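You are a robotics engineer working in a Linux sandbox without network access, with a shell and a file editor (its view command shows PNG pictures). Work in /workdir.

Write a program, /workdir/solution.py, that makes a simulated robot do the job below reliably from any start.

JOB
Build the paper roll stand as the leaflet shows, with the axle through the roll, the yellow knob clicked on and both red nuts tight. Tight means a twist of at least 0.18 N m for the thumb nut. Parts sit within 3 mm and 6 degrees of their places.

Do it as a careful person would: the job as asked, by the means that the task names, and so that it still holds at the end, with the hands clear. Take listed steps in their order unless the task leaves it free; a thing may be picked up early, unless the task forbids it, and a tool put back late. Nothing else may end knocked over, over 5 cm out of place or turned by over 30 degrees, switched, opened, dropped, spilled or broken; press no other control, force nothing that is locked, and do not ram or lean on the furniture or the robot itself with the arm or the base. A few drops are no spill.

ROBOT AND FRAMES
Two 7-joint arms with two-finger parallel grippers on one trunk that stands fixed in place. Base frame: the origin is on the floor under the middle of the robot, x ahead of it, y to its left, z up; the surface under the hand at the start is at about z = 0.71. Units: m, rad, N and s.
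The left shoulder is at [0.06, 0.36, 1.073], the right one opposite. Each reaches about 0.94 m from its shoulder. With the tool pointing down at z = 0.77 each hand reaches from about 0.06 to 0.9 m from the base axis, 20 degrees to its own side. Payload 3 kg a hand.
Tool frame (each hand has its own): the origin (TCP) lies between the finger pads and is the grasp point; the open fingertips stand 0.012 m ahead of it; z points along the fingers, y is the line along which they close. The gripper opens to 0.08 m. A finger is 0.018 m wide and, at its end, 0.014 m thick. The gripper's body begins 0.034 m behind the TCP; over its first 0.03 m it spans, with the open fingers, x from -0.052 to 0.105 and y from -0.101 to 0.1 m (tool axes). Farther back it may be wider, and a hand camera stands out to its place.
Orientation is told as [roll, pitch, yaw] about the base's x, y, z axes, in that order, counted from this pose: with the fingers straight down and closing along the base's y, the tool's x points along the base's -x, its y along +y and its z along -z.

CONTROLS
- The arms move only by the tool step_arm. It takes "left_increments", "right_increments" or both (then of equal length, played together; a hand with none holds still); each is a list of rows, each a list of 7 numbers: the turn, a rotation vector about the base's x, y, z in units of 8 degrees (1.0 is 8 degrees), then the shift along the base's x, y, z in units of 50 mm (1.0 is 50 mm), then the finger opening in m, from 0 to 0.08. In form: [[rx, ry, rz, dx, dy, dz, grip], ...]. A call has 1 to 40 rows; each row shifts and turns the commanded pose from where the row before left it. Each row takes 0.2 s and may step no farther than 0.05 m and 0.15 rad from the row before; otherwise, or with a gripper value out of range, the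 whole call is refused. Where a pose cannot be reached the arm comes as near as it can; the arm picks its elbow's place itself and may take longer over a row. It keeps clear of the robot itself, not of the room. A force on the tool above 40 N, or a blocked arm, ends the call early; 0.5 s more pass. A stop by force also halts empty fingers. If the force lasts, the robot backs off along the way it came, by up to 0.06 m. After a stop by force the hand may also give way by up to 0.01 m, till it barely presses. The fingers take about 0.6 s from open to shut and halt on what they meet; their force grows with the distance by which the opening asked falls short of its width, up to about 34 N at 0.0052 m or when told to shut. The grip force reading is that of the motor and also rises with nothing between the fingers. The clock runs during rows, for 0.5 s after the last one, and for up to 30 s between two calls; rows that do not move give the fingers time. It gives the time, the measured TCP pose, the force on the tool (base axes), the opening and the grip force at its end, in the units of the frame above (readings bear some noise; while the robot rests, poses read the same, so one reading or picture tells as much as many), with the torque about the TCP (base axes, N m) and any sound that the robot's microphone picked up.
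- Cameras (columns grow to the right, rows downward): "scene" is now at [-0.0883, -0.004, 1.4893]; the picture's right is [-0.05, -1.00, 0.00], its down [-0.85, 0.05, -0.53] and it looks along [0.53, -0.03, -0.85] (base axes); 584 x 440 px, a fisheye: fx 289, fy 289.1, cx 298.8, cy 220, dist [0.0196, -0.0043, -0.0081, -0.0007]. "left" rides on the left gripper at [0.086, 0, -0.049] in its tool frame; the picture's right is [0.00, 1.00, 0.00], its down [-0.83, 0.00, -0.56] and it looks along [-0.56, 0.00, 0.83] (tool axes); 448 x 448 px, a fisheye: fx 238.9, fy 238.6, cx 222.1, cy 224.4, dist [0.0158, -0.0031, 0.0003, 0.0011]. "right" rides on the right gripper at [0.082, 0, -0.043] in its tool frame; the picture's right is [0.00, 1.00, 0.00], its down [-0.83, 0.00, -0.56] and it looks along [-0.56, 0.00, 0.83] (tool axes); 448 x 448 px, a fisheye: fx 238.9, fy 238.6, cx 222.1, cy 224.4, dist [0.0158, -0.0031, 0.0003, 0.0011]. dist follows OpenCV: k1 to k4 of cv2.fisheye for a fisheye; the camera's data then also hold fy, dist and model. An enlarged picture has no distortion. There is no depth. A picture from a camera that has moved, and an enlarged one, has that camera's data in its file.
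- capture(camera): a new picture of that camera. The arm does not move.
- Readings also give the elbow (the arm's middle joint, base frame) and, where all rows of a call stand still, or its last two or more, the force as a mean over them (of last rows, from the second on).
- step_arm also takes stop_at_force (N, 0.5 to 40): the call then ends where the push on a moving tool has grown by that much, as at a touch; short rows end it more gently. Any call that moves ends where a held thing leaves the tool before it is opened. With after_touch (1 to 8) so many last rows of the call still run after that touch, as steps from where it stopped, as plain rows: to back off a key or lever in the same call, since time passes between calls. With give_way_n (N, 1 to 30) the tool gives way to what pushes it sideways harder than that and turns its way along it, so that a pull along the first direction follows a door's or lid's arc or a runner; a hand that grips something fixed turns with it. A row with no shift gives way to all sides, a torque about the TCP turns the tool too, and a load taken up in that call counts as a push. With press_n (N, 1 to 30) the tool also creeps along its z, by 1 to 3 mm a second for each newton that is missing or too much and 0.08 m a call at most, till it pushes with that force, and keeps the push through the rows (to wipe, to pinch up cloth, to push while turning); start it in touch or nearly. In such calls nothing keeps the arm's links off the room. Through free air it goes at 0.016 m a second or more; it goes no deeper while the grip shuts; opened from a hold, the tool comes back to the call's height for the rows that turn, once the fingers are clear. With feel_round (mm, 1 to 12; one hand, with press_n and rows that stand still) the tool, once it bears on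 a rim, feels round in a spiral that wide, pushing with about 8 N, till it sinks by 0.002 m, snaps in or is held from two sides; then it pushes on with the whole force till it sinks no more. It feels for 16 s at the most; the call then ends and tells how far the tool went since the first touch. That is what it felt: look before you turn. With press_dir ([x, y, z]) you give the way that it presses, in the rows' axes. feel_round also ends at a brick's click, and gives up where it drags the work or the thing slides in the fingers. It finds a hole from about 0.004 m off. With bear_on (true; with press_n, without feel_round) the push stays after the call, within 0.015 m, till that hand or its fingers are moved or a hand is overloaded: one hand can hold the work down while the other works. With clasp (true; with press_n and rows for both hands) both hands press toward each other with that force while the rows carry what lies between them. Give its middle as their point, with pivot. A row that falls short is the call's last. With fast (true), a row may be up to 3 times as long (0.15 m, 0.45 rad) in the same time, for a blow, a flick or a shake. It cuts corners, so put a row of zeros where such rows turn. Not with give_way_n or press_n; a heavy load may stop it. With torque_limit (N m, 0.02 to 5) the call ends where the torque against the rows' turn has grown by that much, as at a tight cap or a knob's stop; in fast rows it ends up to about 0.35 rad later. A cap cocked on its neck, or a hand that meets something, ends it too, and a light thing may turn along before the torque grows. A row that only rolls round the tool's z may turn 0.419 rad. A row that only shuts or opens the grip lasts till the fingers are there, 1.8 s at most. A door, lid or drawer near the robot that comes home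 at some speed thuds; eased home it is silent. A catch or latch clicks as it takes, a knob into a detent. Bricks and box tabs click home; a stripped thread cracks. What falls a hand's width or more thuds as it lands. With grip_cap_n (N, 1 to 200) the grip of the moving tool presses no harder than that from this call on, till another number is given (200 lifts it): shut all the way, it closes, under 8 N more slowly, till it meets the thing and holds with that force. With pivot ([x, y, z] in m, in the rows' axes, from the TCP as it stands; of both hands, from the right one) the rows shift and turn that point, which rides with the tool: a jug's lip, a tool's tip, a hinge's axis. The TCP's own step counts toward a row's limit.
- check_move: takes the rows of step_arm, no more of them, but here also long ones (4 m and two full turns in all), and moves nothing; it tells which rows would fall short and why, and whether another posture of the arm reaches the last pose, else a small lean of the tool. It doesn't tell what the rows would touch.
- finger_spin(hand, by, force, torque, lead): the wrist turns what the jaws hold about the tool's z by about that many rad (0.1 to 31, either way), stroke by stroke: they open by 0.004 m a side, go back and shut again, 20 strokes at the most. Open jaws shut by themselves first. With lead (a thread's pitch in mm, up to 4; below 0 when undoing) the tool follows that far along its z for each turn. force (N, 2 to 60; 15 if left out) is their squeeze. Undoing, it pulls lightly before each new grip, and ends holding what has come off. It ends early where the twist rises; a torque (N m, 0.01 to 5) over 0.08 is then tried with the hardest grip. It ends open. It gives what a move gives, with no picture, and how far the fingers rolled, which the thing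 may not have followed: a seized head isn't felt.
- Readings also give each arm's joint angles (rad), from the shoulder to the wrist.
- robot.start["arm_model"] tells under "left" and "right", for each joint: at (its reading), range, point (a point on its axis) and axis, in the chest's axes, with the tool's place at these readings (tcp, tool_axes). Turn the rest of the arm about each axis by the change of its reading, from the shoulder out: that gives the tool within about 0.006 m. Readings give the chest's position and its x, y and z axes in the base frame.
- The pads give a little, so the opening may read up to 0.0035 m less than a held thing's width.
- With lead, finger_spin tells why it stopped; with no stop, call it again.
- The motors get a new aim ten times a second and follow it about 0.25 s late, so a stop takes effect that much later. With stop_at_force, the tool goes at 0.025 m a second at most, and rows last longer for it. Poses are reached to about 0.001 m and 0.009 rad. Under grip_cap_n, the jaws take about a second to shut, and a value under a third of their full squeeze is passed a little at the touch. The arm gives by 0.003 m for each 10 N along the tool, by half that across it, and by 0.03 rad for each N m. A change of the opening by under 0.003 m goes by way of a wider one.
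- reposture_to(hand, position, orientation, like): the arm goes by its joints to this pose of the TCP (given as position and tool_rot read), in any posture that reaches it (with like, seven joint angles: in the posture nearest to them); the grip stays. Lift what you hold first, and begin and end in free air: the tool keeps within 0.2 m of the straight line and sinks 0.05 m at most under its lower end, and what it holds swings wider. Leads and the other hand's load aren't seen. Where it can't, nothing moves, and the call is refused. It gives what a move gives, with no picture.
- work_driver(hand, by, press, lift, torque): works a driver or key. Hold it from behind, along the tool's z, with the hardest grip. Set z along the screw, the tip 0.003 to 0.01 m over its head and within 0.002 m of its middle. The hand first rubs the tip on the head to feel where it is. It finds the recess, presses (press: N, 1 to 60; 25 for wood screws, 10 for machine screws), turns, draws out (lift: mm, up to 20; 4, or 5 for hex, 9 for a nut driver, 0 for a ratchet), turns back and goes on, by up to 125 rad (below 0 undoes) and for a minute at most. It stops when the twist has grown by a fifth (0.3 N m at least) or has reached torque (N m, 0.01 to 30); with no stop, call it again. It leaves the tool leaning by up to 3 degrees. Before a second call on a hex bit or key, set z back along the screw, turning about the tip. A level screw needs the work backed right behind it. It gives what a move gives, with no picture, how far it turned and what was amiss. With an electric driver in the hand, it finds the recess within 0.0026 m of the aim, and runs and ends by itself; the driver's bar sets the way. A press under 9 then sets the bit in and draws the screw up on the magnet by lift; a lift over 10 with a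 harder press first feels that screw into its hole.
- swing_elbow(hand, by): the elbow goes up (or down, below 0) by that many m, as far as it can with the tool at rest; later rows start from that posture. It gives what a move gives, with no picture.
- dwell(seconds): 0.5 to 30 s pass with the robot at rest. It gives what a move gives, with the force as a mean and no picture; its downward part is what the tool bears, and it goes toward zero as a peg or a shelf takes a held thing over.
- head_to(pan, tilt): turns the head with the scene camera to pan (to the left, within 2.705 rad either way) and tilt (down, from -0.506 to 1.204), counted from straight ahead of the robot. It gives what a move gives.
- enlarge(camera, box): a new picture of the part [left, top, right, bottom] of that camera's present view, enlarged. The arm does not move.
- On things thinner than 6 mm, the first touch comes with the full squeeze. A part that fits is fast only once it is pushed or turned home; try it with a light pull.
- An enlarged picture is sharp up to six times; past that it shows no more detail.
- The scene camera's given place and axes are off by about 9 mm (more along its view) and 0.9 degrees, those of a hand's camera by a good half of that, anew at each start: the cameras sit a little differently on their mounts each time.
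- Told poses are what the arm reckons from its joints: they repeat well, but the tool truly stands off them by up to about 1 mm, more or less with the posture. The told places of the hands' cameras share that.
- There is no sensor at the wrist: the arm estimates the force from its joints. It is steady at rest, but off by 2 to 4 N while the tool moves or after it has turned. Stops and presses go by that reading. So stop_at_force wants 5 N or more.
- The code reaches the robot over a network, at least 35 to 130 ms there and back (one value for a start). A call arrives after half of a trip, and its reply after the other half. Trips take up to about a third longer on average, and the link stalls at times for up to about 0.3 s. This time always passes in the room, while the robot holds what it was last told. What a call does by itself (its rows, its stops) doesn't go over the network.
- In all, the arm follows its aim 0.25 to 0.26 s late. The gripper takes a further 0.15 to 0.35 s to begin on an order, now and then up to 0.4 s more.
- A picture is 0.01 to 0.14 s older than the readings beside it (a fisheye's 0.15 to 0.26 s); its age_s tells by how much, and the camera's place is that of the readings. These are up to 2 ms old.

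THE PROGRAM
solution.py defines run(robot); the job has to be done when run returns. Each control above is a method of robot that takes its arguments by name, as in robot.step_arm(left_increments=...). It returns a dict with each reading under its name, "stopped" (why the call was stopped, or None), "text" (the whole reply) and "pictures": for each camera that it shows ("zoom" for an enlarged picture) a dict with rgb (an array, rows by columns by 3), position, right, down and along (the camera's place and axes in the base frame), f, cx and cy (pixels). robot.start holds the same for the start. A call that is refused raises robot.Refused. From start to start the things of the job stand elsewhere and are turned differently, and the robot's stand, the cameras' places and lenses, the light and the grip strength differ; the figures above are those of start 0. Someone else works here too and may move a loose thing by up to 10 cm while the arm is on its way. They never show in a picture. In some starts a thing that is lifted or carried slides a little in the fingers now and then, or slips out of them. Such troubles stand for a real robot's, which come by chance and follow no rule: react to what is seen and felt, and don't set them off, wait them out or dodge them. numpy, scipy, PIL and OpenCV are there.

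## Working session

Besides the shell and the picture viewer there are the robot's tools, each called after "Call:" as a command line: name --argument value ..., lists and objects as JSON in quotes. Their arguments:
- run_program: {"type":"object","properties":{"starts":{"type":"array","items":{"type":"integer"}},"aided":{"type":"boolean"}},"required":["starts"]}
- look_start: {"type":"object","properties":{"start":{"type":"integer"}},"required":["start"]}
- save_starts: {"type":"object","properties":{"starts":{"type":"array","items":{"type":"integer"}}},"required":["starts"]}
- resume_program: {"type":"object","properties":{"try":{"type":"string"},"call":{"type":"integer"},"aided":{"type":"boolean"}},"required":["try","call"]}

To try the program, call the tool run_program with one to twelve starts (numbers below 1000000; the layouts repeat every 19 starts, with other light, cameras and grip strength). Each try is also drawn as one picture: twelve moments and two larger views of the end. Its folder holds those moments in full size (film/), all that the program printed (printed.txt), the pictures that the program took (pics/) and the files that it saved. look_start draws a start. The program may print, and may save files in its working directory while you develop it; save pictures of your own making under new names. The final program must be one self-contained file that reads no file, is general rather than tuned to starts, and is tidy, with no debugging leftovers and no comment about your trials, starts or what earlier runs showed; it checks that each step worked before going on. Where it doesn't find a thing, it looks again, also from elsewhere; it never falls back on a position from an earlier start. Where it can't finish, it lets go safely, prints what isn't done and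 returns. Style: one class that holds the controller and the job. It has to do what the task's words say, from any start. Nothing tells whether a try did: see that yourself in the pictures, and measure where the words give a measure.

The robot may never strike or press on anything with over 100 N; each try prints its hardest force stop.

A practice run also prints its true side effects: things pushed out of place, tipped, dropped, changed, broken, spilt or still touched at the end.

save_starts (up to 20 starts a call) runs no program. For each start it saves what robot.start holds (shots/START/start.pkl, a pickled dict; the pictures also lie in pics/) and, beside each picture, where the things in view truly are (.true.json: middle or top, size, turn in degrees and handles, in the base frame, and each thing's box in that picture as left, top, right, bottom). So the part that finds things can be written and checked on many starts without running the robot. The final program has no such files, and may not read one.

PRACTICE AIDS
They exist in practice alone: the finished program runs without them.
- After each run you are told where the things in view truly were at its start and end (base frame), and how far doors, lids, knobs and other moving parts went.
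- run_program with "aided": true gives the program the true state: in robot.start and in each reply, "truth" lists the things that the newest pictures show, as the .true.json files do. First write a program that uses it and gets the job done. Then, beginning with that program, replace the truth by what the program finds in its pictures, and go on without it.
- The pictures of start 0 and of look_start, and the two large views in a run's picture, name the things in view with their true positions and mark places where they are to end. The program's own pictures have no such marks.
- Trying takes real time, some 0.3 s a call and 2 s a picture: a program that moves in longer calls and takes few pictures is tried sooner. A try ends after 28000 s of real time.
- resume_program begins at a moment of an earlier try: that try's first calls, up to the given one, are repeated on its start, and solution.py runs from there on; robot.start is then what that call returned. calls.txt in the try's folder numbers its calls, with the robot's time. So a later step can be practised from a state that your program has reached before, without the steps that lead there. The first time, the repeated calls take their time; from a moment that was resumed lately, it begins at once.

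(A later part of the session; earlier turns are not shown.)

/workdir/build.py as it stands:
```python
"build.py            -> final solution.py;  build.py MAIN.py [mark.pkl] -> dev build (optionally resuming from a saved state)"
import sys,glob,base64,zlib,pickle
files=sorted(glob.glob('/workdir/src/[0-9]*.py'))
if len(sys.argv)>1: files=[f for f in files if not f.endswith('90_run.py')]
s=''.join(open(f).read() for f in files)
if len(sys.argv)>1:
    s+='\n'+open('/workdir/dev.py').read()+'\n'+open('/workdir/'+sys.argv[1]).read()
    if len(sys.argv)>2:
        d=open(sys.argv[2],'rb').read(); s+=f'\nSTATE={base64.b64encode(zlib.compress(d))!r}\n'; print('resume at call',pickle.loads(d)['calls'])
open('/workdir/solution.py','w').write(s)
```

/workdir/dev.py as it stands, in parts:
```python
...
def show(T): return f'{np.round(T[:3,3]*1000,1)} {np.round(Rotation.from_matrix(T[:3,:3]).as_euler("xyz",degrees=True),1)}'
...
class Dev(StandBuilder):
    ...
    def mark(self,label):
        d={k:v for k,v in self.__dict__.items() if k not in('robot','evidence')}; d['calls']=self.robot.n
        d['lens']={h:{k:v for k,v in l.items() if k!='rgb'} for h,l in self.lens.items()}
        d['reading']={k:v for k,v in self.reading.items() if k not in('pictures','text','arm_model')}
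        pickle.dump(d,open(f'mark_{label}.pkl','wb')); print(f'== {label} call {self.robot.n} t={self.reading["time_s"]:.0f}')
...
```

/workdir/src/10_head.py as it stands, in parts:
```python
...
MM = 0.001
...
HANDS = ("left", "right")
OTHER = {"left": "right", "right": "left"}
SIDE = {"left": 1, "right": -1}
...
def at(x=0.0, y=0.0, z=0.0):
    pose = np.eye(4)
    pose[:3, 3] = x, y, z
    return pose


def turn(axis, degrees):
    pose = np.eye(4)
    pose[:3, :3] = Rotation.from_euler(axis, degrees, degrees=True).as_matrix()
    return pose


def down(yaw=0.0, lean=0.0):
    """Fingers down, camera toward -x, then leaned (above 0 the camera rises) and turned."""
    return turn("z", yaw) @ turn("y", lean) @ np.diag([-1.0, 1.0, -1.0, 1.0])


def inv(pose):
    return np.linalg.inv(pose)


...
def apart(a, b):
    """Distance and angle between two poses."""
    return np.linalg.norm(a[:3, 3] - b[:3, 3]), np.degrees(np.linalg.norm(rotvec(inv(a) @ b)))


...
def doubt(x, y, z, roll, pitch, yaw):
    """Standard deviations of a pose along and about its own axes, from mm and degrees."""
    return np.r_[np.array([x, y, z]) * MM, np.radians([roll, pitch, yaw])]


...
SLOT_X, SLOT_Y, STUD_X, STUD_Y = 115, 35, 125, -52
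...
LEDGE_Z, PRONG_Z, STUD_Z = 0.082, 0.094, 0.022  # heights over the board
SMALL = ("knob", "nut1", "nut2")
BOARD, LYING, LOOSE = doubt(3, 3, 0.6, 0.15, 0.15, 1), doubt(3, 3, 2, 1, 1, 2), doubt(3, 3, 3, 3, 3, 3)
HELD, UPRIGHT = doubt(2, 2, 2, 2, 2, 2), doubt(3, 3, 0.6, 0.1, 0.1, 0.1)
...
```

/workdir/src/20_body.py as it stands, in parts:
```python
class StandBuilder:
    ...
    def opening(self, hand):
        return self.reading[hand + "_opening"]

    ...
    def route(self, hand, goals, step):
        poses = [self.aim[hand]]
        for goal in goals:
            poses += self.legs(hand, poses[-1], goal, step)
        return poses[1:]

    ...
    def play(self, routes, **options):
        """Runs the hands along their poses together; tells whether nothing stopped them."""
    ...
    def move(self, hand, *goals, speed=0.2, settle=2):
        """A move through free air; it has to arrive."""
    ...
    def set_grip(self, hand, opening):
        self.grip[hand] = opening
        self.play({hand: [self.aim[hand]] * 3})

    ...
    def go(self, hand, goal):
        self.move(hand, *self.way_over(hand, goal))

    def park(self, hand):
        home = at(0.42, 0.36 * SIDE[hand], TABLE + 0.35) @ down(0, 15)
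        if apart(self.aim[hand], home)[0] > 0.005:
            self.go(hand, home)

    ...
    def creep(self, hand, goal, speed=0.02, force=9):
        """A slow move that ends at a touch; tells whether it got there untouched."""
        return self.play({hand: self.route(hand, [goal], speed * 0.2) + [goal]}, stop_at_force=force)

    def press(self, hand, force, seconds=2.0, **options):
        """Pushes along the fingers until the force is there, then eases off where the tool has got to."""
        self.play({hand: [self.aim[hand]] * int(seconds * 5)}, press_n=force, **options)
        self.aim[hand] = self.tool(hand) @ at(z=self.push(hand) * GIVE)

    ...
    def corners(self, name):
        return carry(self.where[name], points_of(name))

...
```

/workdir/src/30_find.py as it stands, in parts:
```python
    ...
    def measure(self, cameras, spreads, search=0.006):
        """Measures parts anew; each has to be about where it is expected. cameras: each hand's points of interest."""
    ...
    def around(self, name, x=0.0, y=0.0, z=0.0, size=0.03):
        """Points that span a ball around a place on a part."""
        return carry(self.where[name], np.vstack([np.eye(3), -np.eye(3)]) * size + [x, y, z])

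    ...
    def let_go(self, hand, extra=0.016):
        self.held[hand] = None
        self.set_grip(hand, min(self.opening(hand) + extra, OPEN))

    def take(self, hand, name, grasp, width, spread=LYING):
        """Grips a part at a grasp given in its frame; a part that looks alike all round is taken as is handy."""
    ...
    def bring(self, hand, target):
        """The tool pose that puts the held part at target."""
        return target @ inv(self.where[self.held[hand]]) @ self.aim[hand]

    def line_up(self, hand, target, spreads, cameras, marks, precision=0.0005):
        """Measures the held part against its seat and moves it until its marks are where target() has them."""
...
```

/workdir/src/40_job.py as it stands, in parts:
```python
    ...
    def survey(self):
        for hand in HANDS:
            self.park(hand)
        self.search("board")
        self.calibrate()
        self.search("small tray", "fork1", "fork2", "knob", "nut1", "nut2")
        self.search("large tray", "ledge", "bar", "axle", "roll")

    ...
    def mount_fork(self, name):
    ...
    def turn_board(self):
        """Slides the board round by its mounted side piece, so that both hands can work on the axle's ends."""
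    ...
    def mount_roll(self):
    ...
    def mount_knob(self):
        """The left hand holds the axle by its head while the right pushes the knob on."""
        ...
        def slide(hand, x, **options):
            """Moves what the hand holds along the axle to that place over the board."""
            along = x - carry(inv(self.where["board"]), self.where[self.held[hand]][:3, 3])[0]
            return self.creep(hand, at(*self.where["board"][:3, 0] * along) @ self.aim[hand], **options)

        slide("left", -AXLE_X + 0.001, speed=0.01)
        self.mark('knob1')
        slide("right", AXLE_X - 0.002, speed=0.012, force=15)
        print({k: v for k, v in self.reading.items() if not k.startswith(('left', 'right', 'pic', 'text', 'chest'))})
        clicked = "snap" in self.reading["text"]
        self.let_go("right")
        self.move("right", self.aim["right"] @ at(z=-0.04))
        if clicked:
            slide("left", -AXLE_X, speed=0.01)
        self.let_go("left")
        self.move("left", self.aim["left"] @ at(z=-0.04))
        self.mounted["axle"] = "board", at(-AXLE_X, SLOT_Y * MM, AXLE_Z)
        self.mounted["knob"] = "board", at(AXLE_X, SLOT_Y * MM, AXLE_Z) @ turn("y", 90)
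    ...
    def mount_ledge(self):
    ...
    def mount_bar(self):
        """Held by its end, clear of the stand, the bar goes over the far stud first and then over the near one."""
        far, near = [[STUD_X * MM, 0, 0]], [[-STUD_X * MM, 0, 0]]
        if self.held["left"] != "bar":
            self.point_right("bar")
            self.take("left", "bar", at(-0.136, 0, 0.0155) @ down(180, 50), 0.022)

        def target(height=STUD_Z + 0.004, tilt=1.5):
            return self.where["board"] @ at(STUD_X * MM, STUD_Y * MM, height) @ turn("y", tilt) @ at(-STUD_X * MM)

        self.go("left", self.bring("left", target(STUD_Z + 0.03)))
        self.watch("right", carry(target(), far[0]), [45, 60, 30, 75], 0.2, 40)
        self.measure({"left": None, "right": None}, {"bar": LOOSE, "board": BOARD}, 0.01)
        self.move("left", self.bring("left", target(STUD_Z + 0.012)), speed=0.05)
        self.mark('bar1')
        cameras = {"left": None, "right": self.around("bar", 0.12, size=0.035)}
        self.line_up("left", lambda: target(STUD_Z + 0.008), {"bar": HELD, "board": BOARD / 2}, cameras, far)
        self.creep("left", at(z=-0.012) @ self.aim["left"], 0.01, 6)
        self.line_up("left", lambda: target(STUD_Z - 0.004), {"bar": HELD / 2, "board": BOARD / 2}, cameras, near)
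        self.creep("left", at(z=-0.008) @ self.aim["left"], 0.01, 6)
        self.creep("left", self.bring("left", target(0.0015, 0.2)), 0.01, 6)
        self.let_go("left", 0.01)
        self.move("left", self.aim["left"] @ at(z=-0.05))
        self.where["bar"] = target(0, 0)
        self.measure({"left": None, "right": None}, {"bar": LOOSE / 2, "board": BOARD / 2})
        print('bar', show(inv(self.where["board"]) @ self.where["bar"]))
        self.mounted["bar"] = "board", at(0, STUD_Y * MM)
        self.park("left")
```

```bash
cd /workdir && cut -c1-250 runs/022_start0/printed.txt | head -52 | paste - -
```

```text
a tool 57.6 T -0.06 o 36.2 [-88.0, -97.0]	shut tool 57.4 T 0.05 o 25.5 [-88.0, -98.0]
72 tool -14.6 T 0.17 o 25.5 [-88.0, -170.0]	open tool -14.6 T 0.14 o 36.5 [-88.0, -170.0]
shut tool 57.7 T -0.02 o 27.0 [-88.0, -170.0]	72 tool -14.2 T 0.15 o 27.0 [-88.0, 118.0]
open tool -14.2 T 0.17 o 36.0 [-88.0, 118.0]	shut tool 57.6 T -0.06 o 26.2 [-88.0, 118.0]
6 tool 51.6 T -0.04 o 25.3 [-88.0, 119.0]	12 tool 45.8 T -0.05 o 25.3 [-88.0, 113.0]
18 tool 39.7 T 0.01 o 25.3 [-88.0, 107.0]	24 tool 33.8 T 0.08 o 25.3 [-88.0, 101.0]
30 tool 27.8 T 0.02 o 25.3 [-88.0, 95.0]	36 tool 21.8 T -0.07 o 25.3 [-88.0, 89.0]
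42 tool 15.8 T -0.07 o 25.3 [-88.0, 83.0]	48 tool 9.6 T 0.07 o 25.3 [-88.0, 77.0]
54 tool 3.9 T 0.04 o 25.3 [-88.0, 72.0]	60 tool -2.1 T 0.06 o 25.3 [-88.0, 66.0]
66 tool -8.1 T 0.11 o 25.3 [-88.0, 59.0]	72 tool -14.0 T 0.15 o 25.3 [-88.0, 54.0]
open tool -14.0 T 0.14 o 36.2 [-88.0, 54.0]	shut tool 57.8 T 0.11 o 27.0 [-88.0, 54.0]
6 tool 52.0 T -0.04 o 27.0 [-88.0, 48.0]	12 tool 45.8 T -0.02 o 27.0 [-88.0, 42.0]
18 tool 40.0 T 0.06 o 27.0 [-88.0, 36.0]	24 tool 34.1 T 0.20 o 27.0 [-88.0, 30.0]
30 tool 28.1 T 0.09 o 27.0 [-88.0, 24.0]	36 tool 22.1 T 0.21 o 27.0 [-88.0, 24.0]
42 tool 15.9 T 0.10 o 27.0 [-88.0, 24.0]	48 tool 9.7 T 0.00 o 26.2 [-88.0, 24.0]
54 tool 3.7 T -0.04 o 25.5 [-88.0, 24.0]	60 tool -1.8 T 0.33 o 25.3 [-88.0, 21.0]
66 tool -7.8 T 0.27 o 25.3 [-88.0, 15.0]	72 tool -13.6 T 0.61 o 25.5 [-88.0, 10.0]
open tool -14.2 T 0.11 o 36.5 [-88.0, 10.0]	shut tool 57.8 T 0.05 o 27.0 [-88.0, 10.0]
6 tool 52.0 T 0.08 o 27.0 [-88.0, 10.0]	12 tool 45.9 T -0.02 o 26.7 [-88.0, 10.0]
18 tool 39.7 T -0.07 o 26.0 [-88.0, 10.0]	24 tool 34.0 T 0.01 o 25.5 [-88.0, 10.0]
30 tool 28.4 T 0.27 o 25.5 [-88.0, 8.0]	36 tool 22.5 T 0.55 o 25.5 [-88.0, 2.0]
42 tool 16.3 T 0.41 o 26.2 [-88.0, 2.0]	48 tool 10.1 T 0.60 o 26.7 [-88.0, 1.0]
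54 tool 4.0 T 0.15 o 27.0 [-88.0, 1.0]	60 tool -2.1 T 0.21 o 27.0 [-88.0, 1.0]
66 tool -8.3 T 0.07 o 26.7 [-88.0, 1.0]	72 tool -14.2 T 0.03 o 26.0 [-88.0, 1.0]
open tool -14.2 T 0.23 o 36.0 [-88.0, 1.0]	shut tool 57.8 T 0.01 o 26.5 [-88.0, 1.0]
12 tool 46.0 T 0.12 o 27.0 [-88.0, 1.0]	24 tool 33.7 T -0.22 o 26.5 [-88.0, 1.0]
```

```bash
cd /workdir
python3 - <<'EOF'
p='/workdir/src/20_body.py'; s=open(p).read()
s=s.replace('''    def press(self, hand, force, seconds=2.0, **options):
        """Pushes along the fingers until the force is there, then eases off where the tool has got to."""
        self.play({hand: [self.aim[hand]] * int(seconds * 5)}, press_n=force, **options)
''','''    def press(self, hand, force, seconds=2.0, way=(), **options):
        """Pushes along the fingers, on a way and then at rest, and eases off where the tool has got to."""
        way = [self.aim[hand], *way]
        self.play({hand: way + way[-1:] * int(seconds * 5)}, press_n=force, **options)
''')
open(p,'w').write(s)
p='/workdir/src/10_head.py'; s=open(p).read()
s=s.replace('''BOARD, LYING, LOOSE = doubt(3, 3, 0.6, 0.15, 0.15, 1)''','''STROKES = {"right": (55, -17), "left": (17, -55)}  # the hand's turns at its stud that keep it off the stand
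BOARD, LYING, LOOSE = doubt(3, 3, 0.3, 0.1, 0.1, 1)''')
open(p,'w').write(s)
p='/workdir/src/40_job.py'; s=open(p).read()
s=s.replace('''{"bar": LOOSE, "board": BOARD}''','''{"bar": doubt(3, 1, 3, 0.3, 3, 0.5), "board": BOARD}''')
s=s.replace('''        self.line_up("left", lambda: target(STUD_Z + 0.008), {"bar": HELD, "board": BOARD / 2}, cameras, far)''','''        spreads = {"bar": doubt(1, 0.5, 1, 0.1, 1, 0.3), "board": BOARD / 2}
        self.line_up("left", lambda: target(STUD_Z + 0.008), spreads, cameras, far)''')
s=s.replace('''{"bar": HELD / 2, "board": BOARD / 2}, cameras, near)''','''spreads, cameras, near, 0.0007)''')
s=s.replace('''{"bar": LOOSE / 2, "board": BOARD / 2})''','''{"bar": doubt(1, 1, 1, 0.1, 0.5, 0.3), "board": BOARD / 2})''')
s=s.replace('''        print({k: v for k, v in self.reading.items() if not k.startswith(('left', 'right', 'pic', 'text', 'chest'))})
        clicked = "snap" in self.reading["text"]''','''        clicked = "snap" in (self.reading.get("heard") or "")''')
s+='''
    def at_stud(self, side, height, yaw):
        """A pose on the axis of the left or right stud, turned from facing the stand."""
        return self.where["board"] @ at(-SIDE[side] * STUD_X * MM, STUD_Y * MM, height) @ turn("z", 90 + yaw)

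    def nut_height(self, name):
        return self.where[name][2, 3] - self.where["board"][2, 3]

    def start_nut(self, name, side):
        """Sets a nut on a stud and gives it a first turn."""
        if self.held["right"] != name:
            self.take("right", name, at(z=0.016) @ down(), 0.027, UPRIGHT)
        first = STROKES[side][0]

        def target():
            return self.at_stud(side, STUD_Z + 0.012, first)

        self.go("right", self.bring("right", at(z=0.02) @ target()))
        self.measure({"right": None}, {"board": BOARD})
        self.move("right", self.bring("right", target()), speed=0.05)
        self.line_up("right", target, {name: doubt(1, 0.5, 0.5, 0.1, 0.5, 0.1), "board": BOARD / 2},
                     {"right": self.around(name, z=-0.015, size=0.045)}, [[0, 0, 0]], 0.0004)
        self.creep("right", at(z=-0.01) @ self.aim["right"])
        self.press("right", 5, 1)
        self.press("right", 4, 0.6, [self.bring("right", self.where[name] @ turn("z", -10 * k)) for k in range(1, 6)])
        if self.nut_height(name) > STUD_Z - 0.003:
            self.press("right", 6, 1, feel_round=3)
        print('nut', show(inv(self.where["board"]) @ self.where[name]))
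        if self.nut_height(name) > STUD_Z - 0.003:
            raise RuntimeError(f"the {name} does not go over its stud")
        self.let_go("right", 0.008)
        self.mounted[name] = "board", inv(self.where["board"]) @ self.at_stud(side, self.nut_height(name), 0)

    def stroke(self, hand, name, steps=1):
        """One turn of a nut with the hardest grip; returns the opening and the twist felt after each step."""
        first, last = STROKES[hand]
        height = 0.012 + max(self.nut_height(name), 0.014)
        self.move(hand, self.at_stud(hand, height, first) @ down(), settle=1)
        self.set_grip(hand, 0.0)
        felt = []
        for t in np.arange(1, steps + 1) / steps:
            goal = self.at_stud(hand, height - 0.0006 * t, first + (last - first) * t) @ down()
            arrived = self.play({hand: self.route(hand, [goal], 0.04) + [goal]})
            felt.append((self.opening(hand), self.reading[hand + "_wrist_torque"][2]))
            if not arrived or self.opening(hand) < 0.022:
                raise RuntimeError(f"the {name} cannot be turned")
        self.set_grip(hand, 0.036)
        return np.transpose(felt)

    def tighten(self, name, hand):
        """Runs a nut down, then turns on until the twist is high and the fingers ride over its corners."""
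        self.park(OTHER[hand])
        self.set_grip(hand, 0.04)
        start = self.at_stud(hand, 0.012 + max(self.nut_height(name), 0.014), STROKES[hand][0]) @ down()
        if apart(self.aim[hand], start)[0] > 0.02:
            self.go(hand, at(z=0.025) @ start)
            self.measure({hand: None}, {"board": BOARD})
            self.creep(hand, self.at_stud(hand, start[2, 3] - self.where["board"][2, 3], STROKES[hand][0]) @ down())
        for _ in range(12):
            self.measure({hand: self.around(name, size=0.04)}, {"board": BOARD / 2, name: doubt(0.2, 0.2, 2, 0.1, 0.1, 0.1)})
            self.mounted[name] = "board", inv(self.where["board"]) @ self.at_stud(hand, self.nut_height(name), 0)
            left = int((self.nut_height(name) - 0.0106) / 0.0002)
            print('height', self.nut_height(name) * 1000, left)
            for _ in range(min(left, 8)):
                self.stroke(hand, name)
            for _ in range(4 * (left <= 0)):
                openings, twists = self.stroke(hand, name, 9)
                print('  ', openings * 1000, twists)
                if (openings - np.minimum.accumulate(openings)).max() > 0.0011 and twists.max() > 0.3:
                    self.stroke(hand, name)
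                    self.move(hand, at(z=0.04) @ self.aim[hand])
                    return
        raise RuntimeError(f"the {name} does not get tight")
'''
open(p,'w').write(s)
EOF
cat > t.py <<'EOF'
def main(s):
    s.survey(); s.mark('survey')
    s.mount_fork('fork1'); s.mark('fork1')
    s.turn_board(); s.mark('turn')
    s.mount_fork('fork2'); s.mark('fork2')
    s.mount_roll(); s.mark('roll')
    s.mount_knob(); s.mark('knob')
    s.mount_ledge(); s.mark('ledge')
    s.mount_bar(); s.mark('bar')
    for n,side in (('nut1','right'),('nut2','left')):
        s.start_nut(n,side); s.mark(n+'a')
        s.tighten(n,side); s.mark(n)
    for h in HANDS: s.park(h)
    print('DONE')
EOF
python3 build.py t.py
```

```text
(no output)
```

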